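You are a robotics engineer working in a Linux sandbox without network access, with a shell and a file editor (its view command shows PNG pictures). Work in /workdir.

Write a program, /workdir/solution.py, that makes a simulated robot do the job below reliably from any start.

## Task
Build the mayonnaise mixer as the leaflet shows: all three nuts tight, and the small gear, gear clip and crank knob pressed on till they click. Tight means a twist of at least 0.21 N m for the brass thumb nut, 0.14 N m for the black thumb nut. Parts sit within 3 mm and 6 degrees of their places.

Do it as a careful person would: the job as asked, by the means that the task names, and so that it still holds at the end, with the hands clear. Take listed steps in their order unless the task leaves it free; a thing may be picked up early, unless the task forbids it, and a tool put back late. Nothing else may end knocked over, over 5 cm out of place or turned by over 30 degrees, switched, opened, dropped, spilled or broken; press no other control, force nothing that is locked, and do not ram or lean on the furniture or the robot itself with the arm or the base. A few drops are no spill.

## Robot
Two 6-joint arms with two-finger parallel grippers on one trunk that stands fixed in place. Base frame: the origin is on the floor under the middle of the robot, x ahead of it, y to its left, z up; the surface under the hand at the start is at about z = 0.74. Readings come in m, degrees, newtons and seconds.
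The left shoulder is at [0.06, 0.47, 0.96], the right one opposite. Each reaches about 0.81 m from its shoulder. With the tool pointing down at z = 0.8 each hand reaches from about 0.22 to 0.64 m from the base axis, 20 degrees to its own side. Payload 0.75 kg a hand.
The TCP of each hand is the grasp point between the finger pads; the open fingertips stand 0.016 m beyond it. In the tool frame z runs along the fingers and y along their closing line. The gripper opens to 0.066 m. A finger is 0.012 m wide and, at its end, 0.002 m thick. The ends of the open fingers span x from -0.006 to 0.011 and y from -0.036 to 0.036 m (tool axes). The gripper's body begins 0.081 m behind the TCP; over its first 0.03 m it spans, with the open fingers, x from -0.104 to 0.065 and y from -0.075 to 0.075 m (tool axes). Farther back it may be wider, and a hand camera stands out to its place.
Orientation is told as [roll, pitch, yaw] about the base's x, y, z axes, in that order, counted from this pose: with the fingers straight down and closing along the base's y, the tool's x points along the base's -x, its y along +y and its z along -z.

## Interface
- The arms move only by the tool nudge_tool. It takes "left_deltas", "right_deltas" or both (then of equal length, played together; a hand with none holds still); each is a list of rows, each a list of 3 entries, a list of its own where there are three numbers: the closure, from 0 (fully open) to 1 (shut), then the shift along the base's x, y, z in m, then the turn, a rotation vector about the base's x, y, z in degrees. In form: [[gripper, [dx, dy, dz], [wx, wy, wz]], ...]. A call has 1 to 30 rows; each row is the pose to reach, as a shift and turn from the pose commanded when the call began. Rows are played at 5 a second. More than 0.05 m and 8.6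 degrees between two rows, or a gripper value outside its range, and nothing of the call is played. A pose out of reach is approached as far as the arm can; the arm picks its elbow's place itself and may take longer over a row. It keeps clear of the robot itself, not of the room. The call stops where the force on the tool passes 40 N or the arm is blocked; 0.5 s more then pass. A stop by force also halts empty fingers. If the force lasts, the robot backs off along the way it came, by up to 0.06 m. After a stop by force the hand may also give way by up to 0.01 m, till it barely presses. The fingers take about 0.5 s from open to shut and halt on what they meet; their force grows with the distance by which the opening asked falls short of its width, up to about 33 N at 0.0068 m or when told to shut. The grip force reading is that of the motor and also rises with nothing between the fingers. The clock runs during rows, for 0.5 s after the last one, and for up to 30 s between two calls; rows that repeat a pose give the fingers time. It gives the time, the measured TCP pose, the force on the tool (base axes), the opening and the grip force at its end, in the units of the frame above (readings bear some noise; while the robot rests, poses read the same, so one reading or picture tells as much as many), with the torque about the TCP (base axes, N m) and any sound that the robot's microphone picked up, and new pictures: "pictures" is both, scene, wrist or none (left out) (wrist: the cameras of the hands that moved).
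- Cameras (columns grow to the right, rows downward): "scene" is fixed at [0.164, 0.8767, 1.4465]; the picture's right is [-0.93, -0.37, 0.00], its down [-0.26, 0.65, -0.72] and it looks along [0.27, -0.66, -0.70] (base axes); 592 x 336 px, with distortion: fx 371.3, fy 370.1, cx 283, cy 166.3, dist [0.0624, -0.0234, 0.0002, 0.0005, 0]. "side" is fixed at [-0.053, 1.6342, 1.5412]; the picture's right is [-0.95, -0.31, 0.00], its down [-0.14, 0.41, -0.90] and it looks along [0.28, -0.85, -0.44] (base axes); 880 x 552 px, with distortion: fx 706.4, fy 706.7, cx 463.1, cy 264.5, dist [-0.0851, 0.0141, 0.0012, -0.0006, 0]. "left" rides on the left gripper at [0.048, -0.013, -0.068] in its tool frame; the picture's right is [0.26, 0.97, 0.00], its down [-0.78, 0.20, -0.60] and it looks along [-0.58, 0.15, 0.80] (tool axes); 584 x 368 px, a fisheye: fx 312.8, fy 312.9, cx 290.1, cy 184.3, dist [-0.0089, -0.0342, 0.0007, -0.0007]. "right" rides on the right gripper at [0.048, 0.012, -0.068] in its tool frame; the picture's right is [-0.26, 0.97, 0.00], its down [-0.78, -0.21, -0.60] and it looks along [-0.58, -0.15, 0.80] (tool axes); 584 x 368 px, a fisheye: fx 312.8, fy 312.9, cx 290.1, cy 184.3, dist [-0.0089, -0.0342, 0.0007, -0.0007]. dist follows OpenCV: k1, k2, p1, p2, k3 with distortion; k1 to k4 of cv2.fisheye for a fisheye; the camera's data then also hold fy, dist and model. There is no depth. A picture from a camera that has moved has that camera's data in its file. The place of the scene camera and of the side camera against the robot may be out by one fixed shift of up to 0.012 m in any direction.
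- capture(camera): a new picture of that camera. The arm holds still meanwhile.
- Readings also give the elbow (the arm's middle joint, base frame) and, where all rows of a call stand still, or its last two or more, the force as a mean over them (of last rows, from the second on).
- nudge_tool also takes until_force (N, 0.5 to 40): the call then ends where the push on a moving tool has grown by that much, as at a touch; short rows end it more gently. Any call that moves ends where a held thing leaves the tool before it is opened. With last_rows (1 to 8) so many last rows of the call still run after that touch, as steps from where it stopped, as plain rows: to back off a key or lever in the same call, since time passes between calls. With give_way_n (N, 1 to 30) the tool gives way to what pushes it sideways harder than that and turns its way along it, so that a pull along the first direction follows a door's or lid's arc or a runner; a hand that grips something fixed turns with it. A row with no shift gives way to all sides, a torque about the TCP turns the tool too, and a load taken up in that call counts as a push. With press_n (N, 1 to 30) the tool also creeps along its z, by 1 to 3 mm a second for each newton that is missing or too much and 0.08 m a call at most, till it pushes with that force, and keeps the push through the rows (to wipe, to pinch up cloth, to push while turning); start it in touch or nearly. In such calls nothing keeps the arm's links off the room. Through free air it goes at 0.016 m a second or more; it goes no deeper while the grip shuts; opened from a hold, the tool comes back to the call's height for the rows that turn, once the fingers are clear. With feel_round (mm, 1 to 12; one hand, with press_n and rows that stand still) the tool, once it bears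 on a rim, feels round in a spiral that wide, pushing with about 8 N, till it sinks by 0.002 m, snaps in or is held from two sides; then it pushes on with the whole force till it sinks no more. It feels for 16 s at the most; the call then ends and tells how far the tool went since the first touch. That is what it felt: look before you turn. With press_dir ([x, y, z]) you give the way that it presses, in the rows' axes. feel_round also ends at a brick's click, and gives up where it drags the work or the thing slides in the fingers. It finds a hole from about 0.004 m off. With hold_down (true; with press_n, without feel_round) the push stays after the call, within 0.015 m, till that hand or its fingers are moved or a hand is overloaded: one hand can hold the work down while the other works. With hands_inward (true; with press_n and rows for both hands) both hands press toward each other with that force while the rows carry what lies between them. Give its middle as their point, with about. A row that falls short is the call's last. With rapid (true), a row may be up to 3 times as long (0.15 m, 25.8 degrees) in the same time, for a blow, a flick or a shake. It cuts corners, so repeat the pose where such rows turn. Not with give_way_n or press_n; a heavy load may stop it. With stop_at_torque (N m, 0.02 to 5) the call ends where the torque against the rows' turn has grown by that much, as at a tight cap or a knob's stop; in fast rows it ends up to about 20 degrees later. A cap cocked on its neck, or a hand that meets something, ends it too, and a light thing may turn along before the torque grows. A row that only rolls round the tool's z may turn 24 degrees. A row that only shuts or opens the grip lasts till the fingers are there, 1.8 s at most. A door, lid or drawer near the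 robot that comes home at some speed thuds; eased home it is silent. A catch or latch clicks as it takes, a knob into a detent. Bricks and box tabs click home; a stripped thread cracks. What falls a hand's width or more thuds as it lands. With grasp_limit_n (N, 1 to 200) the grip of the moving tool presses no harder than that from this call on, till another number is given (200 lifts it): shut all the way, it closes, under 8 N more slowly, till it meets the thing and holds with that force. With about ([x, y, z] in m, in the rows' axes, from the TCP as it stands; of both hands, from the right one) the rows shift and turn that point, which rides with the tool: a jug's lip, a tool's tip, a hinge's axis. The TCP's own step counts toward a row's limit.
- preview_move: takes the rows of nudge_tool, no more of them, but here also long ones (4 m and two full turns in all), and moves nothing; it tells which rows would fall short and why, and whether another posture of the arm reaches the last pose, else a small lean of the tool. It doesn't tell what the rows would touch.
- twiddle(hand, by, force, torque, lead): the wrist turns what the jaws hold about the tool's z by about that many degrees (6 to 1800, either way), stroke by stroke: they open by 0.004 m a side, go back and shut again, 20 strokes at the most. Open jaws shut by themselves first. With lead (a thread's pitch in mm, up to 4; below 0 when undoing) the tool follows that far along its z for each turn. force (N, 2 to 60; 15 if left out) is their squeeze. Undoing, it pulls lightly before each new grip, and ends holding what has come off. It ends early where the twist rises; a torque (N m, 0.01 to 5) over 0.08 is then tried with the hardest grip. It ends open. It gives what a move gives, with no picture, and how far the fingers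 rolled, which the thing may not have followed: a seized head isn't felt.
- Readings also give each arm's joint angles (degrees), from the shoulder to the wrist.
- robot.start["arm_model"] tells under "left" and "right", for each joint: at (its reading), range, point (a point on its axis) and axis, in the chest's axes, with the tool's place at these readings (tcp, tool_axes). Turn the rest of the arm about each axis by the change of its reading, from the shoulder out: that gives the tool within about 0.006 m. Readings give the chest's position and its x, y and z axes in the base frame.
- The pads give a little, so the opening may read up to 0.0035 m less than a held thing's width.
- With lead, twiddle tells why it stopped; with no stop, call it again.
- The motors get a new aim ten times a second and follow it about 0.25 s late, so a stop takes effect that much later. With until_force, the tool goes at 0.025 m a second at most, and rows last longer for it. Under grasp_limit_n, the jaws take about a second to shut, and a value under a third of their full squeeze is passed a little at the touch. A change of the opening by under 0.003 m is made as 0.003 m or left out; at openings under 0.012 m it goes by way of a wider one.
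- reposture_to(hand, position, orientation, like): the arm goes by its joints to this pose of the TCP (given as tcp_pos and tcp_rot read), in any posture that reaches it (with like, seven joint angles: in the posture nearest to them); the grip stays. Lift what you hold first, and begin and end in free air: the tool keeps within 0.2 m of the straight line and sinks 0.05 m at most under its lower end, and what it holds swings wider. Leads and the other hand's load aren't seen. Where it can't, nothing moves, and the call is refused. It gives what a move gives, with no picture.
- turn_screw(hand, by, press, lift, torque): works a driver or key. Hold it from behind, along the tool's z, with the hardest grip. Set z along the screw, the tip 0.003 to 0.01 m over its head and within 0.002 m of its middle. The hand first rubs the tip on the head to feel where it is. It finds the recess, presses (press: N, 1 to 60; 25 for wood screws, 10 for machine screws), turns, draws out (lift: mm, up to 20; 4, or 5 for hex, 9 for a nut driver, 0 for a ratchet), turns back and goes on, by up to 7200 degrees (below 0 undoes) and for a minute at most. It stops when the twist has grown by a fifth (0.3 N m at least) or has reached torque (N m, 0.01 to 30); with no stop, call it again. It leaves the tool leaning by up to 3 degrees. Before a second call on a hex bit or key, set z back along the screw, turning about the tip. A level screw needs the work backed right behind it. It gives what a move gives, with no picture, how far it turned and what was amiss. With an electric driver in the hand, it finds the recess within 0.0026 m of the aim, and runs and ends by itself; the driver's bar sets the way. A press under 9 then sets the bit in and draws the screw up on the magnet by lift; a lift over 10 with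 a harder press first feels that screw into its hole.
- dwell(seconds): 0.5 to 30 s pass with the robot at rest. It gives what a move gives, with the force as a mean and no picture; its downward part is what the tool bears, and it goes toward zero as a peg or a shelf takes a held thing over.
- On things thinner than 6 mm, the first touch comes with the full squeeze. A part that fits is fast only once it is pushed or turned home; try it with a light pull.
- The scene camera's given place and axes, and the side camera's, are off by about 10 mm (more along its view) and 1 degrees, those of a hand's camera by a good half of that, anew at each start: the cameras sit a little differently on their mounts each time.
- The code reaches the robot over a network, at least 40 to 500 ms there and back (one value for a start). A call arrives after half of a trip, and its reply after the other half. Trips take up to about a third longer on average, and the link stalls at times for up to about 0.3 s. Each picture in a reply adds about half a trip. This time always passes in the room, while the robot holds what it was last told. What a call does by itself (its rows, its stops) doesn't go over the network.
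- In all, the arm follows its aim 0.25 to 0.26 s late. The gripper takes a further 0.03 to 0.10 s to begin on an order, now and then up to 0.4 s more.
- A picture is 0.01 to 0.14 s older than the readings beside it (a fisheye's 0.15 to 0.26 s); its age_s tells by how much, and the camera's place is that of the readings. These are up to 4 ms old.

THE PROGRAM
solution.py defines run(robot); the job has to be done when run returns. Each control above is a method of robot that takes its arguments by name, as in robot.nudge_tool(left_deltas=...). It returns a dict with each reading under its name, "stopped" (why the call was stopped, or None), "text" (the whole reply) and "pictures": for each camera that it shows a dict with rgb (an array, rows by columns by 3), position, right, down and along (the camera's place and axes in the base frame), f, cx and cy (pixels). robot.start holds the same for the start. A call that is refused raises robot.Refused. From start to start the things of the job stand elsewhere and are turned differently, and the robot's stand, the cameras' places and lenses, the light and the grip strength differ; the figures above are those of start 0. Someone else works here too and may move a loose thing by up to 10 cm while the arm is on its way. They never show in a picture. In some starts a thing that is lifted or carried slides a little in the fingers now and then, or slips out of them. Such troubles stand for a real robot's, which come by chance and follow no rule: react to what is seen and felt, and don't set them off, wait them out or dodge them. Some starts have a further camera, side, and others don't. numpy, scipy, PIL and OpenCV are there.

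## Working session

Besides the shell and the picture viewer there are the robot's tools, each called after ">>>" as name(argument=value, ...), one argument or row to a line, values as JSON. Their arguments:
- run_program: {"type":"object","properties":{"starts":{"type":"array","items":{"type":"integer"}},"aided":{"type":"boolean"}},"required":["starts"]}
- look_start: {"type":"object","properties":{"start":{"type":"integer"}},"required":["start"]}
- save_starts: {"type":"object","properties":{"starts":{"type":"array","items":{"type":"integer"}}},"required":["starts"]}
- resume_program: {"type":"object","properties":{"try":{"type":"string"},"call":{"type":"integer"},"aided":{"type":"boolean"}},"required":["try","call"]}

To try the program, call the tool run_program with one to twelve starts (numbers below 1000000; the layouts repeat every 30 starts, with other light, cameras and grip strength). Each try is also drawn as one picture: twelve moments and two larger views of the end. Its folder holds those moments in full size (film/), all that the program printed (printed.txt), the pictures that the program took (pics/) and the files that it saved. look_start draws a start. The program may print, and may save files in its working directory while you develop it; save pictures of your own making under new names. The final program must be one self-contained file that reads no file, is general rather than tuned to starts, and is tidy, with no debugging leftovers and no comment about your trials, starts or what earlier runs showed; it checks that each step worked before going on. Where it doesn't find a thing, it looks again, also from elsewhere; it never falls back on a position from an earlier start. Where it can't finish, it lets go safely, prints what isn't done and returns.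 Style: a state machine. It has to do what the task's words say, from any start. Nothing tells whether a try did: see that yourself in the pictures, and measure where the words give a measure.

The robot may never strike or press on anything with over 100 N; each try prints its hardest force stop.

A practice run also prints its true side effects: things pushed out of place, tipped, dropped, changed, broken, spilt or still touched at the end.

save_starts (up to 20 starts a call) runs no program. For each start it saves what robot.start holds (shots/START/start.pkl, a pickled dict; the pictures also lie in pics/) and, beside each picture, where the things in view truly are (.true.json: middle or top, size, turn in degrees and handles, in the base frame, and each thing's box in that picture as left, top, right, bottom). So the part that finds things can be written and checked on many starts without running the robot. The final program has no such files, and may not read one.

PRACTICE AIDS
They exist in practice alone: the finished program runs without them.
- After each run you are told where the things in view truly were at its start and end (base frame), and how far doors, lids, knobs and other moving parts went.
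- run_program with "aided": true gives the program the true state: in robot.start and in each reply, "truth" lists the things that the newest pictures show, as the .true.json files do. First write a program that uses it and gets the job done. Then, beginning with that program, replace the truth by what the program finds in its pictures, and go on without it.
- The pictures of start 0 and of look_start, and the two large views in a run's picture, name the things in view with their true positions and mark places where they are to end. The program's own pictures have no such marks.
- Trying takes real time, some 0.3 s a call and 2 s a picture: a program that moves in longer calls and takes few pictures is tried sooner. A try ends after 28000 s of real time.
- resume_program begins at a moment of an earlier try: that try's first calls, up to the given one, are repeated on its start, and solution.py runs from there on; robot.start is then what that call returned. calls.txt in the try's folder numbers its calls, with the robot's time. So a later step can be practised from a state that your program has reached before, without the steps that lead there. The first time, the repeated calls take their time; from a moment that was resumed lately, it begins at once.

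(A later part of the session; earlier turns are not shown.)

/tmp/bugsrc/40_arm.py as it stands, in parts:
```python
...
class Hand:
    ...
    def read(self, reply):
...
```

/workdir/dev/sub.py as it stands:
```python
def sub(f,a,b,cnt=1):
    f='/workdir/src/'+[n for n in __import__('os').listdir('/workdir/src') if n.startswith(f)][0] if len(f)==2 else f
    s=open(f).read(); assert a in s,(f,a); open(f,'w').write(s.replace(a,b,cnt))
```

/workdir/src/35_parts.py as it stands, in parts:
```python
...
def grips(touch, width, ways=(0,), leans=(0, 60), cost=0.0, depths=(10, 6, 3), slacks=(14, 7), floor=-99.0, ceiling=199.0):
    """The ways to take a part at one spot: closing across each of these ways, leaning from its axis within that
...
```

```bash
cd /workdir; cat src/35_parts.py; cat /tmp/chk.py
```

```text
# ----------------------------------------------------------------------------
# The parts: how they look, where the fingers may take them, and where they go.
# ----------------------------------------------------------------------------
ENDWISE = 90    # the lean of a grip by a part's two ends, and of no other
TIPPED = 30    # a tilt from which a squat part rocks back upright when it is let go


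@dataclass
class Grip:
    pose: np.ndarray    # of the tool, in the part's frame
    touch: np.ndarray    # the point between the pads, in the part's frame
    lean: float
    width: float
    opening: float
    cost: float


def grips(touch, width, ways=(0,), leans=(0, 60), cost=0.0, depths=(10, 6, 3), slacks=(14, 7), floor=-99.0, ceiling=199.0):
    """The ways to take a part at one spot: closing across each of these ways, leaning from its axis within that
    range, more or less deep, but with the corners of the fingertips between floor and ceiling."""
    found = []
    for lean in (lean for a in (0, 10, *range(20, 181, 8)) if leans[0] <= a <= leans[1] for lean in {a, -a}):
        sin, cos = abs(np.sin(np.radians(lean))), np.cos(np.radians(lean))
        deepest = ((touch[2] - floor if cos > 0 else ceiling - touch[2]) - 7.5 * sin) / abs(cos)
        for depth in sorted({min(depth, deepest) for depth in depths if deepest > 1}):
            found += [Grip(pose(touch) @ spin(2, way) @ spin(1, 180 + lean) @ shift(x=-1.5, z=depth - FINGERTIP), np.array(touch, float),
                           lean, width, min(width + slack, FULL_OPENING), cost + min((lean / 55) ** 2, 6.5) + 3 / (depth + 1) + 4 / slack)
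                      for way in ways for slack in slacks]
    return found


def ill_seen(found, low, high, cost):
    """The grips, with a further cost for those leans at which the hand's camera hardly shows how the part is held."""
    for grip in found:
        grip.cost += cost * (low < grip.lean < high)
    return found


def endwise(length, depth):
    """The ways to take a lying part by its two ends, which serve only to get it to a freer spot."""
    middle = np.array([0, 0, length / 2])
    return [Grip(pose(middle) @ spin(1, -90) @ spin(2, 90) @ grip.pose, middle, ENDWISE, length, grip.opening, grip.cost)
            for grip in grips((0, 0, 0), length, (0, 180), (0, 0), 8.0, (depth,), (12, 6))]


class Part:
    """A kind of part. Its frame has z along its axis, from its lower end. Its tint is the logarithm of red and of
    blue over green, and its period is the turn that leaves it the same. It is looked for at its tilts, after a fall
    at its tumbles too, and it may be put down at its rests."""

    def __init__(self, name, shape, grips, tint=None, period=0.0, tilts=(0,), tumbles=(), rests=(0,)):
        self.name, self.shape, self.grips, self.tint, self.period = name, shape, grips, tint, period
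        self.tilts, self.tumbles, self.rests = tilts, tuple(tilt for tilt in tumbles if tilt not in tilts), rests
        low, high = shape.skin.min(0), shape.skin.max(0)
        self.size = norm(high - low)
        points = np.column_stack(grid(*np.linspace(low, high, 24).T))
        core = points[shape.distance(points, opaque=True) < -1.2]
        self.middle, self.core = core.mean(0), core[::1 + len(core) // 150]
        self.spins = spin(2, np.arange(0, 360, period or 15))


def base():
    by_post = [grip for at in POSTS[:2] for z in (40, 60, 80)
               for grip in grips((*at, z), 17.4, range(0, 360, 20), (44, 92), z / 30, (9,), (20,))]
    return Part('base', BASE, by_post, period=360)


def jar():
    s = Shape(3).circle(55.2, 74.5).circle(51.2, 74.5).circle(51.2, 3.2).circle(55.2, 0, weight=0.5).line((0, 0, 0), (0, 0, 74), 55.2)
    s.tube(55.2, 0, 75, bore=51.2, opaque=False).tube(55.2, 0, 3.2, opaque=False)
    s.spacing = 1
    s.rod(9.05, 3.2, 25.3).circle(9.05, 25.3).circle(6.1, 25.3).circle(9.05, 3.2, weight=0.5)
    return Part('jar', s, grips((53.2, 0, 62), 4, (90, 270), (0, 52), depths=(12,), slacks=(20,)))


def beater():
    s = Shape(1).rod(3.75, 76.9, 109.5).circle(2.75, 111).rod(3.75, 0, 57.6, weight=0.4).tube(2.75, 109, 111)
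    s.rod(6.8, 57.6, 76.9).circle(6.8, 76.9).circle(6.8, 57.6, weight=0.5).tube(33.5, 5, 49, opaque=False)
    s.spacing = 2.5
    for T in spin(2, np.arange(6) * 60):
        for a, b in (((6, 0, 59.9), (33.2, 0, 49.7)), ((35.2, 0, 44.7), (35.2, 0, 8.4)), ((32.2, 0, 5.4), (22, 0, 5.4))):
            s.line(*apply(T, [a, b]), 0.9, weight=0.5)
    return Part('beater', s, grips((0, 0, 70), 13.6, (0, 15, 30, 45), (0, 92), depths=(7,), slacks=(16,)), period=60, tumbles=(9, 90, 102, 114))


def collar():
    s = Shape(2.5).circle(58.2, 13.4).circle(44.1, 13.4).circle(58.2, 6.9).circle(44.1, 0, weight=0.6).circle(49, 0, weight=0.5)
    s.tube(58.2, 6.9, 13.4, bore=44.1).tube(49, 0, 8, bore=44.1)
    return Part('collar', s, grips((51.1, 0, 10), 14.1, (90, 270), (0, 52), depths=(8, 4)), (0.48, -0.53), tilts=(0, 11))


def deck():
    corners = [(-45.1, -100.2), (12.1, -100.2), (12.1, -22.1), (114.2, -22.1), (114.2, 22.1), (12.1, 22.1), (12.1, 100.2), (-45.1, 100.2)]
    s = Shape(2.5).outline(corners, 9.8).outline(corners, 0, weight=0.4).box(-45.1, 12.1, -100.2, 100.2, 0, 9.8).box(7, 114.2, -22.1, 22.1, 0, 9.8)
    s.spacing = 1.2
    for side in (1, -1):
        s.circle(8, 9.8, (-15, side * 85)).circle(15, 9.8, (-28, side * 24)).circle(8.65, 9.8, (-28, side * 24))
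    s.circle(8, 9.8)
    for x, top in ((33.1, 28), (93.8, 42)):
        s.rod(3.85, 9.8, top - 1, (x, 0)).circle(3.15, top, (x, 0), weight=0.5)
    across_bar = [grip for y in (38, -38) for grip in grips((-16.5, y, 5), 57.2, (90, 270), (0, 52), 0.5, (9,), (14,))]
    return Part('deck', s, grips((26, 0, 5), 44.2, (0, 180), (0, 52), depths=(9,)) + across_bar, (0.04, -0.11), period=360)


def nut(name, r, tint, tilts):
    s = Shape(1).circle(r, 15).circle(r, 5.5).rod(r, 5.5, 15).circle(4.35, 15, weight=3)
    s.rod(8.5, 0, 5.5, weight=0.5).circle(8.5, 0, weight=0.5).circle(4.35, 0, weight=1.5)
    by_head = grips((0, 0, 10.5), 2 * r, leans=(0, 140), depths=(7, 3.5), floor=2)
    from_below = grips((0, 0, 6.5), 2 * r, leans=(108, 180), cost=1.0, depths=(5.5,), ceiling=13.7)
    by_boss = grips((0, 0, 1.5), 17, leans=(100, 180), cost=3.0, depths=(3,), slacks=(9,), ceiling=7)
    return Part(name, s, by_head + from_below + by_boss + endwise(15, 4), tint,
                tilts=tilts, tumbles=(23, 40, 90, 150, 180), rests=(0, TIPPED, 90, 104, 180))


def small_gear():
    s = Shape(1).teeth(10, 9.6, 15, 10, 2.2, 0.6).rod(8.4, 10, 20.2).circle(8.4, 20.2)
    by_hub = grips((0, 0, 17.5), 16.8, (0, 18), (0, 44), depths=(6,), slacks=(16, 8), floor=11.3)
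    by_teeth = grips((0, 0, 7.5), 28.8, leans=(0, 36), cost=0.5, depths=(6,), floor=1.3)
    from_aside = grips((0, 0, 5), 28.8, leans=(44, 180), cost=3.0, depths=(7, 3)) + grips((0, 0, 19), 16.8, leans=(52, 100), cost=7.0, depths=(4,))
    return Part('small gear', s, by_hub + by_teeth + from_aside + endwise(20.2, 4), GREY, 36, (0, 20, 39), (90, 123, 180), (0, TIPPED, 90, 123))


def middle_gear():
    s = Shape(1.3).teeth(16, 17, 22.3, 9.7, 2.1, 0.56).circle(4.35, 9.7, weight=2)
    from_above = grips((0, 0, 7.5), 44, (0, 11.25), depths=(6,), floor=1.3)
    from_aside = grips((0, 0, 9.5), 44, leans=(52, 84), cost=3.0, depths=(6,), floor=1.3)
    return Part('middle gear', s, from_above + from_aside, (-0.45, 0.48), 22.5, (0, 10, 21, 33))


def clip():
    s = Shape(0.8).rod(8.5, 0, 11.8).circle(8.5, 0).circle(8.5, 11.8).circle(6.5, 13.9).tube(6.5, 11, 13.9).circle(4, 0, weight=0.5)
    from_above = grips((0, 0, 8.5), 17, depths=(7,), floor=1.5)
    from_aside = grips((0, 0, 7), 17, leans=(0, 140), cost=1.0, depths=(5,)) + grips((0, 0, 7), 17, leans=(44, 140), cost=2.0, depths=(2,))
    from_below = grips((0, 0, 3), 17, leans=(116, 180), cost=1.0, depths=(6, 3), ceiling=12.6)
    return Part('clip', s, from_above + from_aside + from_below + endwise(13.9, 4), GREY, tumbles=(90, 180), rests=(0, TIPPED, 90, 108, 180))


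def large_gear():
    s = Shape(2).teeth(32, 37.5, 42.4, 10, 2.1, 0.6)
    s.spacing = 1
    s.rod(11.8, 10, 22).circle(11.8, 22).circle(11.8, 10, weight=0.5).circle(4.4, 22).add(PIN)
    return Part('large gear', s, grips((0, 0, 19), 23.6, range(0, 360, 15), depths=(7,), slacks=(12,), floor=11.3), (1.2, -0.13), 360, (0, 12))


def knob():
    s = Shape(1).rod(8.5, 0, 30).line((0, 0, 30), (0, 0, 36), 8.5, end_radius=11.5).rod(11.5, 36, 49.5).tube(8.5, 29, 37)
    s.circle(8.5, 0).circle(5.5, 0).circle(11.5, 36, weight=0.5).circle(9.8, 49.5, radius=1.7).tube(9.8, 49, 50).tube(9.8, 49, 51.2, opaque=False)
    by_head = grips((0, 0, 42), 23, leans=(0, 140))
    by_stem = grips((0, 0, 21), 17, leans=(0, 132), cost=0.3, depths=(6, 3))
    by_foot = grips((0, 0, 4), 17, leans=(100, 180), cost=4.0, depths=(4,))
    return Part('knob', s, ill_seen(by_head + by_stem, 15, 55, 2.5) + by_foot + endwise(50.5, 6), (0.25, -0.39),
                tilts=(0, 85), tumbles=(70, 100, 180), rests=(0, 85))


def dripper(name, tint):
    s = Shape(1.3).rod(14.9, 11.1, 53.6).circle(14.9, 53.6).circle(11.5, 53.6).circle(14.9, 11.1).rod(4.9, 0, 11.1).circle(4.9, 0)
    by_cup = grips((0, 0, 42), 29.8, leans=(0, 140), depths=(11, 7, 3.5)) + grips((0, 0, 26), 29.8, leans=(0, 124), cost=0.3, depths=(9,))
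    by_ends = [grip for z in (14, 51) for grip in grips((0, 0, z), 29.8, leans=(52, 140), cost=4.0, depths=(4,), slacks=(7,))]
    by_nozzle = grips((0, 0, 1.5), 9.8, leans=(84, 148), cost=6.0, depths=(5,), slacks=(8,), ceiling=10.5)
    return Part(name, s, ill_seen(by_cup, 15, 55, 2.5) + by_ends + by_nozzle, tint, tilts=(0, 90), tumbles=(70, 110, 180), rests=(0, 90))


def needle():
    s = Shape(1).rod(2.2, 1, 46.5, weight=0.35).rod(7.8, 46.5, 58.1).circle(7.8, 46.5).circle(7.8, 58.1, weight=0.7)
    s.circle(5.9, 60.1, weight=0.7).tube(5.9, 57, 60.1).circle(1.5, 0, weight=9).circle(2.2, 0.8, weight=9).tube(1.5, 0, 1)
    by_shaft = [grip for z in (15, 26, 37) for grip in grips((0, 0, z), 4.4, leans=(0, 140), cost=5.0, depths=(0.09 * z + 1,), slacks=(10,))]
    by_head = ill_seen(ill_seen(grips((0, 0, 53), 15.6, leans=(0, 140), depths=(6, 4, 2)), -180, -55, 1.5), 15, 55, 4.5)
    return Part('needle', s, by_head + by_shaft, GREY, tilts=(0, 70, 83, 96, 109, 180), rests=(83, 120))


def leaflet():
    """The leaflet on its easel, with the lines that are printed on it."""
    def at(y, up):
        return up * 0.5, y, up * 0.866
    s = Shape(5).hull([at(y, up) for y in (211, -211) for up in (0, 305)] + [(170, 211, 0), (170, -211, 0)])
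    for y, low, high, weight in ((211, 3, 305, 0.5), (-211, 3, 305, 0.5), (120, 12, 276, 0.5), (39, 12, 276, 0.5),
                                 (-108, 17, 78, 4), (-177, 17, 78, 4)):
        s.line(at(y, low), at(y, high), weight=weight)
    for up, left, right, weight in ((3, 211, -211, 1), (100, 201, -201, 0.5), (17, -108, -177, 4), (78, -108, -177, 4)):
        s.line(at(left, up), at(right, up), weight=weight)
    board = Part('leaflet', s, [], period=360)
    board.middle, board.size = np.array(at(-142, 48)), 180
    return board


CRANK_PIN, GREY = (29.1, 0), (0.01, 0.0)
PIN = Shape(0.7).rod(3.95, 10, 21.3, CRANK_PIN).circle(3.95, 21.3, CRANK_PIN).circle(3.95, 10, CRANK_PIN).circle(2.9, 22.5, CRANK_PIN)
PARTS = {part.name: part for part in (
    base(), jar(), beater(), collar(), deck(), nut('brass nut', 14.7, (0.28, -1.08), (0, 23, 40, 57, 73, 90)),
    small_gear(), middle_gear(), clip(), large_gear(), nut('black nut', 13.3, GREY, (0,)), knob(),
    dripper('oil dripper', (0.25, -1.5)), dripper('lemon dripper', (-0.55, -0.91)), needle())}
LEAFLET = leaflet()


exec(open('/workdir/dev/lib.py').read())
VERBOSE=True
run='037_start384'; n=[n for n,_ in lines(run,'STATE plan_move beater') if n>74][0]
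job,state=restore(f'runs/{run}/ck/{n}.pkl'); sc=job.scene; th=job.thing; print(state,th.middle.round(),th.pose[:3,2].round(2),apply(th.pose,(0,0,70)).round(),apply(th.pose,(0,0,105)).round())
def best():
    h=min(sc.takes(th,sc.obstacles()),key=lambda h:h.cost); return f'{h.cost:.1f} {h.hand.name} {h.grip.lean} {h.grip.touch}'
print(best())
g0=th.part.grips
th.part.grips=g0+grips((0,0,70),13.6,(0,15,30,45),(100,140),2.0,(7,4),(16,)); print(best())
th.part.grips=g0+grips((0,0,100),7.5,(0,15,30,45),(44,140),4.0,(6,),(16,)); print(best())
th.part.grips=g0+grips((0,0,85),7.5,(0,15,30,45),(44,140),4.0,(6,),(16,)); print(best())
th.part.grips=g0+grips((35.2,0,26),1.8,(0,),(44,140),4.0,(4,),(16,)); print(best())
```

```bash
cd /workdir; export OMP_NUM_THREADS=1 OPENBLAS_NUM_THREADS=1
python3 - <<'E'
exec(open('/workdir/dev/sub.py').read())
sub('35',"grips((0, 0, 70), 13.6, (0, 15, 30, 45), (0, 92), depths=(7,), slacks=(16,))","grips((0, 0, 70), 13.6, (0, 15, 30, 45), (0, 140), depths=(7,), slacks=(16,))")
E
cat dev/lib.py | head -60; cat src/70_handling.py
```

```text
import glob,pickle,json,sys,os,time
for _f in sorted(glob.glob(os.environ.get('SRC','/workdir/src')+'/[0-9]*.py')): exec(compile(open(_f).read(),_f,'exec'),globals())
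exec(open('/workdir/dev/harness.py').read())
def note(*a): print(*[round(float(x),2) if isinstance(x,(float,np.floating)) else x for x in a]) if VERBOSE else None
VERBOSE=True
sys.path.insert(0,'/workdir/dev')
from mont import mont
np.set_printoptions(precision=2,suppress=True,linewidth=170)
def loadlog(run): return pickle.load(open(f'/workdir/runs/{run}/log.pkl','rb'))
def getview(run,d):
    p=dict(d['lens']); fs=glob.glob(f"/workdir/runs/{run}/my/{d['n']:03d}_{d['cam']}.png"); p['rgb']=cv2.imread(fs[0])[:,:,::-1].copy()
    v=View(p); v.pose=d['pose']; v.blockers=[(finger_shape(d['opening']),inv(d['mount']))]; v.d=d; v.cast=d.get('cast',v.cast); v.n=d['n']; v.run=run
    return v
def getviews(run,f=lambda d:True):
    ds={(d['n'],d['cam']):d for d in loadlog(run)['views']}
    return [getview(run,d) for d in ds.values() if f(d)]
def ortho(v,x0,x1,y0,y1,z,k=4,T=None):
    xs=np.arange(x1,x0,-1/k); ys=np.arange(y1,y0,-1/k)
    P=np.stack(np.broadcast_arrays(xs[:,None],ys[None,:],z),-1).astype(float)
    if T is not None: P=apply(T,P)
    uv=v.project(P).astype(np.float32)
    im=cv2.remap(np.ascontiguousarray(v.rgb[:,:,::-1]),uv[...,0],uv[...,1],cv2.INTER_CUBIC)
    st=20 if x1-x0>100 else 10
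    for x in np.arange(np.ceil(x0/st)*st,x1,st):
        r=int((x1-x)*k); cv2.line(im,(0,r),(12,r),(0,255,255)); cv2.putText(im,f'{x:.0f}',(14,r+4),0,0.4,(0,255,255),1)
        for y in np.arange(np.ceil(y0/st)*st,y1,st): cv2.circle(im,(int((y1-y)*k),r),1,(255,0,255),-1)
    for y in np.arange(np.ceil(y0/st)*st,y1,st):
        c=int((y1-y)*k); cv2.line(im,(c,0),(c,12),(0,255,255)); cv2.putText(im,f'{y:.0f}',(c-12,24),0,0.4,(0,255,255),1)
    return im
def draw(v,items,k=3,crop=None,others=(),rot=False,gain=1,label=None):
    im=cv2.resize(np.ascontiguousarray(v.rgb[:,:,::-1]),None,fx=k,fy=k,interpolation=cv2.INTER_CUBIC)
    if gain!=1: im=(255*(im/255.)**(1/gain)).astype(np.uint8)
    cols=[(255,0,255),(0,255,0),(0,255,255),(255,255,0),(0,0,255)]
    for j,(s,T) in enumerate(items):
        i,P,uv,n=seen_edges(v,s,T,others)
        for u in uv: cv2.circle(im,tuple(np.round(((u+.5)*k-.5)*16).astype(int)),int(0.8*16),cols[j%5],-1,cv2.LINE_AA,4)
    if crop is not None:
        (cx,cy),w,h=crop
        im=cv2.getRectSubPix(im,(int(w*k),int(h*k)),(float(int(cx*k)),float(int(cy*k))))
    im=im[::-1,::-1].copy() if rot else im
    if label is not None: cv2.putText(im,str(label),(3,14),0,0.45,(0,255,255),1)
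    return im
def virtual(v,T,half,px=300,items=(),gain=1,label=None,up=None,ticks=False):
    """pinhole re-rendering aimed at T's origin with T's z up in the picture; half = half width in mm"""
    eye=v.pose[:3,3]; c=T[:3,3]; a=unit(c-eye); up=T[:3,2] if up is None else up
    r=unit(np.cross(a,up)); d=np.cross(a,r); g=(np.arange(px)+.5)/px*2*half-half
    P=c+g[None,:,None]*r+g[:,None,None]*d; uv=v.project(P).astype(np.float32)
    im=cv2.remap(np.ascontiguousarray(v.rgb[:,:,::-1]),uv[...,0],uv[...,1],cv2.INTER_CUBIC)
    if gain!=1: im=(255*(im/255.)**(1/gain)).astype(np.uint8)
    def pix(W):
        W=W-eye; W=W*(norm(c-eye)/(W@a))[:,None]; return (np.column_stack([W@r,W@d])+half)/(2*half)*px-.5
    cols=[(255,0,255),(0,255,0),(0,255,255),(255,255,0),(0,0,255)]
    for j,(s,S) in enumerate(items):
        i,Q,_,n=seen_edges(v,s,S)
        for u in pix(apply(S,Q)): cv2.circle(im,tuple(np.round(u*16).astype(int)),int(0.7*16),cols[j%5],-1,cv2.LINE_AA,4)
    if ticks:
        zs=np.arange(-60,121,5.)
        for z,u in zip(zs,pix(c+zs[:,None]*up)):
            cv2.line(im,(0,int(u[1])),(10 if z%10==0 else 5,int(u[1])),(0,255,255))
            if z%10==0: cv2.putText(im,f'{z:.0f}',(12,int(u[1])+4),0,0.35,(0,255,255),1)
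# ----------------------------------------------------------------------------
# What a hand does with a part.
# ----------------------------------------------------------------------------
def work_fingers(hand, width, **options):
    hand.set_opening(width)
    return hand.nudge([np.zeros(6)], **options)


def go_straight(hand, T, step=12.0, **options):
    reply = hand.straight_to(T, step, **options)
    if reply['stopped'] or hand.fell_short:
        raise Trouble(f'the {hand.name} hand did not get through ({reply["stopped"] or "out of reach"})')
    return reply


def squared(held, grip):
    """The pose of a part in the tool frame once the pads have centred it and set it square."""
    touch = apply(held, grip.touch)
    closing = held[:3, :3] @ grip.pose[:3, 1]
    return shift(y=-touch[1]) @ swing(closing, Y, touch) @ held


def holding(hand, grip):
    return hand.closure == 1 and -3.4 < hand.opening - grip.width < 1.8


def grasp(hand, part, grip, T, obstacles, hiders):
    """Takes a last look at a part that is about at that pose, and shuts the fingers on it. Gives its pose as seen."""
    hand.set_opening(grip.opening)
    view = look_from(hand, hand.joints_for(T @ grip.pose @ shift(z=-STANDOFF)), obstacles)
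    fit = refit([view], part, T, hiders, 1.5, 1.5)
    note('last look', fit.score, fit.count, twist(fit.pose @ pose(grip.touch), T @ pose(grip.touch)))
    if fit.score < 0.3:
        raise Trouble(f'the {part.name} is not before the fingers')
    low = grip.width < 6 or part.name == 'middle gear'    # for these the fingertips go down to the ground
    tool = fit.pose @ grip.pose @ shift(z=2.0 * low)
    go_straight(hand, tool @ shift(z=-20))
    hand.settle(tool @ shift(z=-20), (0, 0, 10), 1.2, 2)
    go_straight(hand, tool, 6)
    hand.settle(tool, (0, 0, 10), 1.5, 2)
    if norm(apply(tool, (0, 0, 10)) - apply(hand.tool, (0, 0, 10))) > 5:
        raise Trouble(f'the fingers are held up at the {part.name}')
    work_fingers(hand, 0)
    note('gripped', hand.opening, grip.width, twist(np.eye(4), inv(hand.tool) @ tool), hand.squeeze)
    if not holding(hand, grip):
        raise Trouble(f'the fingers missed the {part.name}')
    return fit.pose


def drag(hand, point, step):
    """Slides what the fingers hold at that point over its ground, bit by bit and with no more force than it takes.
    Gives the shift that it has made."""
    begin, gone, force = hand.tool, np.zeros(3), 6.0
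    for _ in range(30):
        if (step - gone) @ unit(step) < 2 or force > 26 or hand.reply['stopped']:
            break
        way, before = unit(step - gone), gone
        hand.follow(hand.joints_for(pose(gone + way * [[2], [4]]) @ begin), push=hand.pushing(force * way, point), touching=True)
        gone = (apply(hand.tool, point) - apply(begin, point)) * (1, 1, 0)
        note('drag', force, gone, twist(hand.tool, begin)[2:], hand.opening, hand.reply[hand.name + '_contact_force'], [t['centre'] + [t['yaw'], t['tilt']] for t in LOG.truth.get('gear deck', [])])
        force += np.interp((gone - before) @ way, (1, 3, 5, 9), (2, 0, 0, -2))
    ease(hand)
    return (apply(hand.tool, point) - apply(begin, point)) * (1, 1, 0)


def measure_load(hand, part, grip):
    """Finds where the part is in the fingers; it may have slid or swung between the pads. Gives how far, at most,
    it is from where it was thought to be."""
    if not holding(hand, grip):
        raise Trouble(f'the {part.name} is not in the fingers')
    view, held = hand.view(), hand.load[1]
    view.pose, view.blockers = hand.mount, view.blockers[:1]
    down, touch = -hand.tool[2, :3] * (1, 0, 1), apply(held, grip.touch)

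    def fit(slide, swung):
        guess = pose(slide * down) @ turn(swung * Y, touch) @ held
        found = fit_shape([view], part.shape, guess, [1.5, 0.4, 1.5, 1.0, 4, 1.5], 10, pivot=grip.touch, axes=held[:3, :3].T)
        found.score -= 0.008 * sum(gap(found.pose @ pose(grip.touch), held @ pose(grip.touch)))
        return found
    best = max((fit(slide, swung) for slide in (0, 3.5, 7) for swung in (0, -7, 7, -15, 15)), key=lambda found: found.score)
    if best.score < 0.27:
        best = max((fit(slide, swung) for slide in (11, 15, 20) for swung in (0, -7, 7)), key=lambda found: found.score)
    note('in hand', best.score, best.count, hand.opening, twist(best.pose @ pose(grip.touch), held @ pose(grip.touch)))
    if best.score > 0.27:
        hand.load = part.shape, best.pose
    return np.linalg.norm(apply(hand.load[1], part.shape.skin) - apply(held, part.shape.skin), axis=1).max()


def height_over(hand, goal):
    """How far the held part is above its goal."""
    return float((hand.tool @ hand.load[1])[2, 3] - goal[2, 3])


def tool_for(hand, goal, above=0.0):
    return shift(z=above) @ goal @ inv(hand.load[1])


def bear_down(hand, goal, force, circle=0.0, **options):
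    """Pushes the held part straight down from the height where it is. It goes round its goal in a widening
    spiral meanwhile if a radius is given."""
    tip = hand.load[1][:3, 3]
    miss = (goal[:3, 3] - apply(hand.tool, tip)) * (1, 1, 0)
    turns = np.linspace(0, 3, 22) if circle else np.zeros(1)
    spiral = circle * np.sqrt(turns / 3)[:, None] * spin(2, 360 * turns)[:, :3, 0]
    path = hand.joints + hand.wrist_step(tip, miss + np.vstack([[np.zeros(3)] * 2, spiral, [np.zeros(3)]]))
    hand.side[1] = 1
    ramp = np.minimum(np.arange(1, len(path) + 1) / 3, 1)[:, None]
    return hand.follow(path, push=ramp * hand.pushing(-force * Z, tip), touching=True, **options)


def slide_on(hand, goal, depth, entered, aside):
    """Lowers the held part onto its peg or into its hole, which begins at that depth over the goal. False if it
    doesn't get down to the height at which it has entered, or ends further aside than it can be."""
    tip = hand.load[1][:3, 3]
    hand.steer(tool_for(hand, goal, depth + 3.5), tip)
    hand.settle(tool_for(hand, goal, depth + 3), tip)
    note('aimed', twist(hand.tool @ hand.load[1], goal))
    hand.steer(tool_for(hand, goal, max(depth - 4.5, -0.5)), tip, 2.0, touching=True)
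    for circle in (0, 2, 3.5, 5):
        note('entering', circle, height_over(hand, goal) - depth, twist(hand.tool @ hand.load[1], goal)[:2])
        if height_over(hand, goal) < entered - 0.6 * (circle < 3) or hand.reply['stopped']:
            break
        bear_down(hand, goal, 4.5, circle)
    return height_over(hand, goal) < entered and norm((apply(hand.tool, tip) - goal[:3, 3])[:2]) < aside


def push_home(hand, goal, within):
    """Takes a part that has entered its place down till it is that near its seat, if it can."""
    tip = hand.load[1][:3, 3]
    if height_over(hand, goal) > 3:
        along = shift(z=-height_over(hand, goal)) @ hand.tool
        hand.steer(blend(along, tool_for(hand, goal), 0.3), tip, 3.0, touching=True)
    for force, circle, near in ((3, 0, 0.8), (6, 1.5, within - 0.8), (9, 2.5, within)):
        note('seating', force, twist(hand.tool @ hand.load[1], goal))
        if height_over(hand, goal) < near:
            break
        bear_down(hand, goal, force, circle)


def press_down(hand, goal, forces, clicks):
    """Bears down harder and harder till more than so many clicks have been heard, or the fingers slide past the goal."""
    for force in forces:
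        if hand.clicks > clicks or height_over(hand, goal) < -3 or hand.reply['stopped']:
            break
        bear_down(hand, goal, force, rest=3)
        note('press', force, twist(hand.tool @ hand.load[1], goal), brief(hand.reply))
    ease(hand)
    return hand.clicks > clicks


def ease(hand):
    """Takes the push off."""
    hand.follow([hand.joints], touching=True)


def back_off(hand):
    """Leaves a place with open fingers along the tool, or with a load straight up, as far as the arm can."""
    hand.straight_to(shift(z=LIFT) @ hand.tool if hand.load else hand.tool @ shift(z=-STANDOFF), 9)


def pressing_tools(top):
    """Tool poses in which the lower corners of the fingertips touch a level top, and each one's corner in the tool frame."""
    way, lean = grid(np.arange(0, 360, 15), np.arange(-60, 61, 10))
    corners = np.column_stack([4 + 5.5 * np.sign(lean), 0 * way, 0 * way + FINGERTIP])
    return top @ spin(2, way) @ spin(1, 180 - lean) @ pose(-corners), corners


def best_stroke(hand, centre, G, opening, obstacles):
    """The best clockwise sweep about the z axis of a pose that the arm can make with the tool at G in it: its worth,
    where it begins, and how many degrees it has. A long one is good, and so is a bent elbow."""
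    ways = -np.arange(0, 360, 5)
    tools = centre @ spin(2, ways) @ G
    q = hand.joints_for(tools)
    ok = (hand.margin(q) > 2) & (q[:, 4] > 22) & (np.abs(np.roll(q, -1, 0) - q).max(1) < 16)
    ok[ok] = clearance(tools[ok], gripper_points(opening), obstacles, 14.0) > 1.5
    strokes = []
    for bend in (36, 44, 52, 60):
        fine = np.tile(ok & (q[:, 2] > bend), 2)
        lengths = [5 * max(np.argmin(fine[k:]) - 1, 0) for k in range(len(ways))]
        strokes.append((np.log(max(max(lengths) - 12, 0.1)) + bend / 22, ways[np.argmax(lengths)], max(lengths)))
    return max(strokes)


def sweep(hand, centre, G, begin, end, sink=0.0, pace=7.8, **options):
    """Turns the tool about the z axis of a pose, from one way to another, while it sinks."""
    shares = np.linspace(0, 1, 2 + int(abs(end - begin) / pace))[1:]
    return hand.follow(hand.joints_for(shift(z=-sink * shares) @ centre @ spin(2, begin + (end - begin) * shares) @ G), **options)
```

```bash
cd /workdir; cat src/50_planning.py; cat dev/plan_test.py
```

```text
# ----------------------------------------------------------------------------
# Planning: clearance, ways through free air, and places to look from.
# ----------------------------------------------------------------------------
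GAZE = unit([0, -0.24, 1])    # where a thing is best seen in a hand camera: just beyond the fingertips
STANDOFF = 42.0    # how far behind its grip the tool takes a last look
LIFT = 32.0    # how far a part is lifted off its ground


class Trouble(Exception):
    """A step can't be done the way it was tried."""


def distances(points, obstacles, far):
    """How far each point is from the (shape, pose) obstacles, up to a limit."""
    free = np.full(len(points), float(far))
    x, y, z = points.T.copy()
    for shape, T in obstacles if len(points) else ():
        skin = apply(T, shape.skin)
        low, high = skin.min(0) - far, skin.max(0) + far
        near = np.flatnonzero((z < high[2]) & (y > low[1]) & (y < high[1]) & (x > low[0]) & (x < high[0]))
        if len(near):
            free[near] = np.minimum(free[near], shape.distance(apply(inv(T), points[near])))
    return free


def clearance(poses, points, obstacles, far=60.0):
    """For each pose of the points: how far they stay from the obstacles, beyond the room that they need."""
    free = distances(apply(poses, points[:, :3]).reshape(-1, 3), obstacles, far)
    return (free.reshape(len(poses), len(points)) - points[:, 3]).min(1)


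def moving_points(hand):
    points = gripper_points(max(hand.opening, FULL_OPENING * (1 - hand.closure)))
    if hand.load:
        points = np.vstack([points, np.pad(apply(hand.load[1], hand.load[0].skin), ((0, 0), (0, 1)))])
    return points


def routes(hand, q):
    """Ways to a posture as lists of postures, the plainest first: at ever higher levels, and then with runs along
    the tool at the ends."""
    ends = np.array([hand.joints, q])
    for runs in ((0, 0), (0, 60), (60, 0), (60, 60), (110, 110)):
        begin, end = backed = np.where(np.array(runs)[:, None], hand.joints_for(hand.tool_at(ends) @ shift(z=-np.array(runs))), ends)
        if not any(runs) or np.abs(backed - ends).max() < 60 and hand.margin(backed).min() > min(hand.margin(ends).min() - 1, 0):
            heights, levers = hand.tool_at(backed)[:, 2, 3], np.maximum([-jacobian(a)[2, 1] for a in backed], 4)
            for level in heights.min() + np.array([0, 40, 80, 120, 170, 240, 330, 600]):
                rises = np.clip((level - heights) / levers, 0, 42)
                arch = [a + 0.04 * (b - a) - (0, rise, 0, 0, 0, 0) for a, b, rise in zip(backed, backed[::-1], rises) if rise]
                yield [begin] * bool(runs[0]) + arch + [end] * bool(runs[1]) + [q]


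def travel(hand, q, obstacles, room=20.0, **options):
    """Goes to a posture through free air."""
    points, best = moving_points(hand), (-np.inf,)
    for k, corners in enumerate(routes(hand, q)):
        fine = np.concatenate([np.linspace(a, b, 2 + int(np.abs(b - a).max() / 2.5)) for a, b in zip([hand.joints] + corners, corners)])
        poses = hand.tool_at(fine)
        free = clearance(poses, points, obstacles)
        need = np.minimum.reduce([np.full(len(fine), room)] + [
            free[end] - 2 + 0.25 * np.linalg.norm(poses[:, :3, 3] - poses[end, :3, 3], axis=1) for end in (0, -1)])
        best = max(best, (min((free - need).min(), 0) - 0.1 * k, free.min() - min(free[0], free[-1], 0), corners), key=lambda way: way[0])
        if best[0] > -0.1 * (k + 1):
            break
    note('route', k, best[0], best[1], free[0], free[-1]) if k > 7 else 0
    if best[1] < -6:
        raise Trouble(f'there is no free way for the {hand.name} arm')
    reply = hand.swing_through(best[2], **options)
    if reply['stopped'] or hand.fell_short:
        raise Trouble(f'the {hand.name} arm did not get through ({reply["stopped"] or "out of reach"})')
    return reply


def lookouts(hand, point, distance, obstacles, room=15.0):
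    """The postures from which the hand's camera sees the point: joints, and the direction from point to camera."""
    way, lean, roll = grid(np.arange(0, 360, 30), np.arange(5, 66, 10), np.arange(0, 360, 20))
    frames = pose(point) @ spin(2, way) @ spin(1, lean) @ shift(z=distance)
    tools = frames @ spin(2, roll) @ swing(GAZE, -Z) @ inv(hand.mount)
    q = hand.joints_for(tools)
    ok = hand.margin(q) > 3
    ok[ok] = clearance(tools[ok], np.vstack([moving_points(hand), OPEN_GRIPPER]), obstacles) > room
    return q[ok], frames[ok, :3, 2]


def effort(hand, q, begin=None):
    """About the seconds that it takes to get to each posture."""
    return np.linalg.norm((q - (hand.joints if begin is None else begin)) * (1.3, 1.3, 1, 0.8, 0.8, 0.8), axis=-1) / 37


def look_from(hand, q, obstacles):
    travel(hand, q, obstacles, rest=2, pictures='wrist')
    return hand.view()


def access(hand, tools, opening, rise, obstacles, care=1.0):
    """For each tool pose, what it costs to come and go there: with open fingers along the tool, and from above.
    A stretched arm moves less exactly, which counts as much as the care."""
    stations = np.stack([tools @ shift(z=-back) for back in (0, 10, 24, STANDOFF)] + [shift(z=rise) @ tools], 1)
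    q = hand.joints_for(stations)
    spare = hand.margin(q).min(1)
    cost = np.where((spare > 0) & (np.ptp(q, axis=1).max(1) < 50), 3 / (2 + np.abs(spare)), np.inf)
    points, free = gripper_points(opening), np.full(len(tools), np.inf)
    for k in range(4):
        ok = np.isfinite(cost)
        free[ok] = np.minimum(free[ok], clearance(stations[ok, k], points, obstacles, 14.0) - 0.5 * k)
        cost[free < 0.3] = np.inf
    stretch = (np.maximum(70 - q[:, 0, 2], 0) / 26) ** 2
    return cost + 3 / (0.7 + np.clip(free, 0, 4)) + (q[:, 0, 3] / 150) ** 2 + (q[:, 0, 5] / 300) ** 2 + care * stretch


def grip_costs(hand, grips, poses, rise, obstacles, care=1.0):
    """The cost of access for each grip (rows) with the part at each pose (columns)."""
    tools = poses @ np.array([grip.pose for grip in grips])[:, None]
    openings = np.array([grip.opening for grip in grips])
    costs = np.zeros(tools.shape[:2])
    for opening in set(openings):
        rows = openings == opening
        costs[rows] = access(hand, tools[rows].reshape(-1, 4, 4), opening, rise, obstacles, care).reshape(-1, len(poses))
    return costs


@dataclass
class Hold:
    """A hand's grip on a part, and the pose of the part that suits it best out of several."""
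    cost: float
    hand: Hand
    grip: Grip
    pose: np.ndarray


def holds(hands, part, poses, rise, obstacles, care=1.0, extra=0.0):
    """A hold for each hand and grip."""
    return [Hold(grip.cost / 2 + row.min(), hand, grip, poses[row.argmin()]) for hand in hands
            for grip, row in zip(part.grips, grip_costs(hand, part.grips, poses, rise, obstacles, care) + extra)]


def choice_of(options):
    """The best holds, no two of them with the same hand and lean."""
    kept = {}
    for hold in sorted(options, key=lambda hold: hold.cost):
        if np.isfinite(hold.cost):
            kept.setdefault((hold.hand, hold.grip.lean), hold)
    return list(kept.values())[:14]


def resting_poses(part, tilt, things):
    """Poses at that tilt on free spots of the tray. Those of one row differ only by a turn about the part's axis."""
    spots = np.column_stack(grid(np.arange(-155, 120, 12), np.arange(-380, 381, 12), [8]))
    reach = np.linalg.norm(apply(spin(1, tilt), part.shape.skin - part.middle)[:, :2], axis=1).max()
    roll = 25 if tilt > 45 and part.size < 50 else 3
    spots = spots[(distances(spots, things, reach + 20) > reach + 12) & (off_tray(spots) < -reach - roll)] * (1, 1, 0)
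    lying = spin(1, tilt) @ pose(-part.middle)
    lying = shift(z=-apply(lying, part.shape.skin)[:, 2].min()) @ lying
    ways, twins = (np.arange(0, 360, 30), (0, 180)) if tilt else ([0], np.arange(0, 360, 15))
    return (pose(spots[::1 + len(spots) // 36])[:, None] @ spin(2, ways) @ lying).reshape(-1, 1, 4, 4) @ spin(2, twins)


def plan_stopover(part, takes, gives, things, obstacles):
    """Where to put the part down so that it can be taken anew for one of the holds that give it to its place:
    the cost in all, the hold that takes it now, and its pose there."""
    def costs_at(poses, hold):
        costs = grip_costs(hold.hand, [hold.grip], poses.reshape(-1, 4, 4), LIFT, obstacles, 0.5)
        return hold.cost + hold.grip.cost / 2 + costs.reshape(poses.shape[:2])
    best, takes = (np.inf, None, None), choice_of(takes)
    for tilt in part.rests:
        poses = resting_poses(part, tilt, things)
        if len(poses) and takes and (tilt <= 90 or best[1] is None):
            settled = pose(poses[..., :3, 3] * (1, 1, 0)) @ spin(2, heading(poses[..., :3, 0])) if tilt == TIPPED else poses
            onward = np.min([costs_at(settled, hold).min(1) for hold in choice_of(gives)] + [np.full(len(poses), 30)], 0)
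            costs = np.array([costs_at(poses, hold) for hold in takes]) + onward[:, None] + 2.5 * bool(tilt and TIPPED in part.rests)
            k, row, twin = np.unravel_index(costs.argmin(), costs.shape)
            best = min(best, (costs.min(), takes[k], poses[row, twin]), key=lambda plan: plan[0])
    return best


"""plan_test.py runs... : plans every step offline from runs/X/job.pkl (survey poses, set on the ground)"""
exec(open('/workdir/dev/lib.py').read())
VERBOSE=False
Scene.use=lambda s,h: setattr(s,'hand',h)
def grasp(hand,part,grip,T,*a): global GR; GR=f'{hand.name[0]}{grip.lean}'; return T
def drag(hand,point,step): return step
work_fingers=back_off=lambda *a,**k: None
def load(run):
    job=restore(f'runs/{run}/job.pkl'); scene=job.scene; job.pulls=0; job.inspected=True
    for th in scene.things[1:]:
        th.stopovers=th.searches=th.doubts=0
        if th.pose is None: print('MISSING',th.part.name); th.pose=th.place; th.placed=th.done=True
        elif above_ground(th.part,th.pose,scene.shapes())<0: th.pose=shift(z=-above_ground(th.part,th.pose,scene.shapes()))@th.pose
    return job
def play(job,until=None):
    scene=job.scene; state=job.choose_part; s=''; worst=0
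    for k in range(200):
        t1=time.time(); name=state.__name__; th=job.thing
        if name=='finish' or until and until(job,name): break
        try:
            if name=='look_at_part': state=job.plan_move
            elif name=='find_base':
                s+=f' PULL:{GR}{scene.slid[:2].astype(int)}'; scene.move_tray(pose(0.9*scene.slid)); scene.mixer_lost=False; state=job.choose_part
            elif name=='take_part':
                s+=f' {th.part.name.replace(" ","")[:6]}:{scene.hand.name[0]}{job.grip.lean}'+f'S{job.grip.touch[2]:.0f}'*(job.grip.width<3.5); th.pose=job.goal; state=job.choose_part
                if job.stopover: th.stopovers+=th is job.step; s+=f'>({angle(th.pose[:3,2],Z):.0f})'+'!'*(th is not job.step); th.pose=levelled(th.pose) if abs(angle(th.pose[:3,2],Z)-30)<1 else th.pose
                else:
                    th.placed=th.done=True; s+=f'@{heading(th.pose[:3,0]):.0f}'*(th.part.name=='large gear')
            else: state=state()
        except Trouble as e:
            s+=f' FAIL({e} {(th.missed_at[-1] if th.pose is None else th.middle).astype(int)})'; state=job.choose_part
            if th is job.step: th.pose=th.place; th.placed=th.done=True
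        worst=max(worst,time.time()-t1)
    return s,worst
if __name__=='__main__':
  for run in sys.argv[1:]:
    t0=time.time(); s,worst=play(load(run))
    print(run[-2:],f'{time.time()-t0:.0f}s/{worst:.0f}s',s,flush=True)
```

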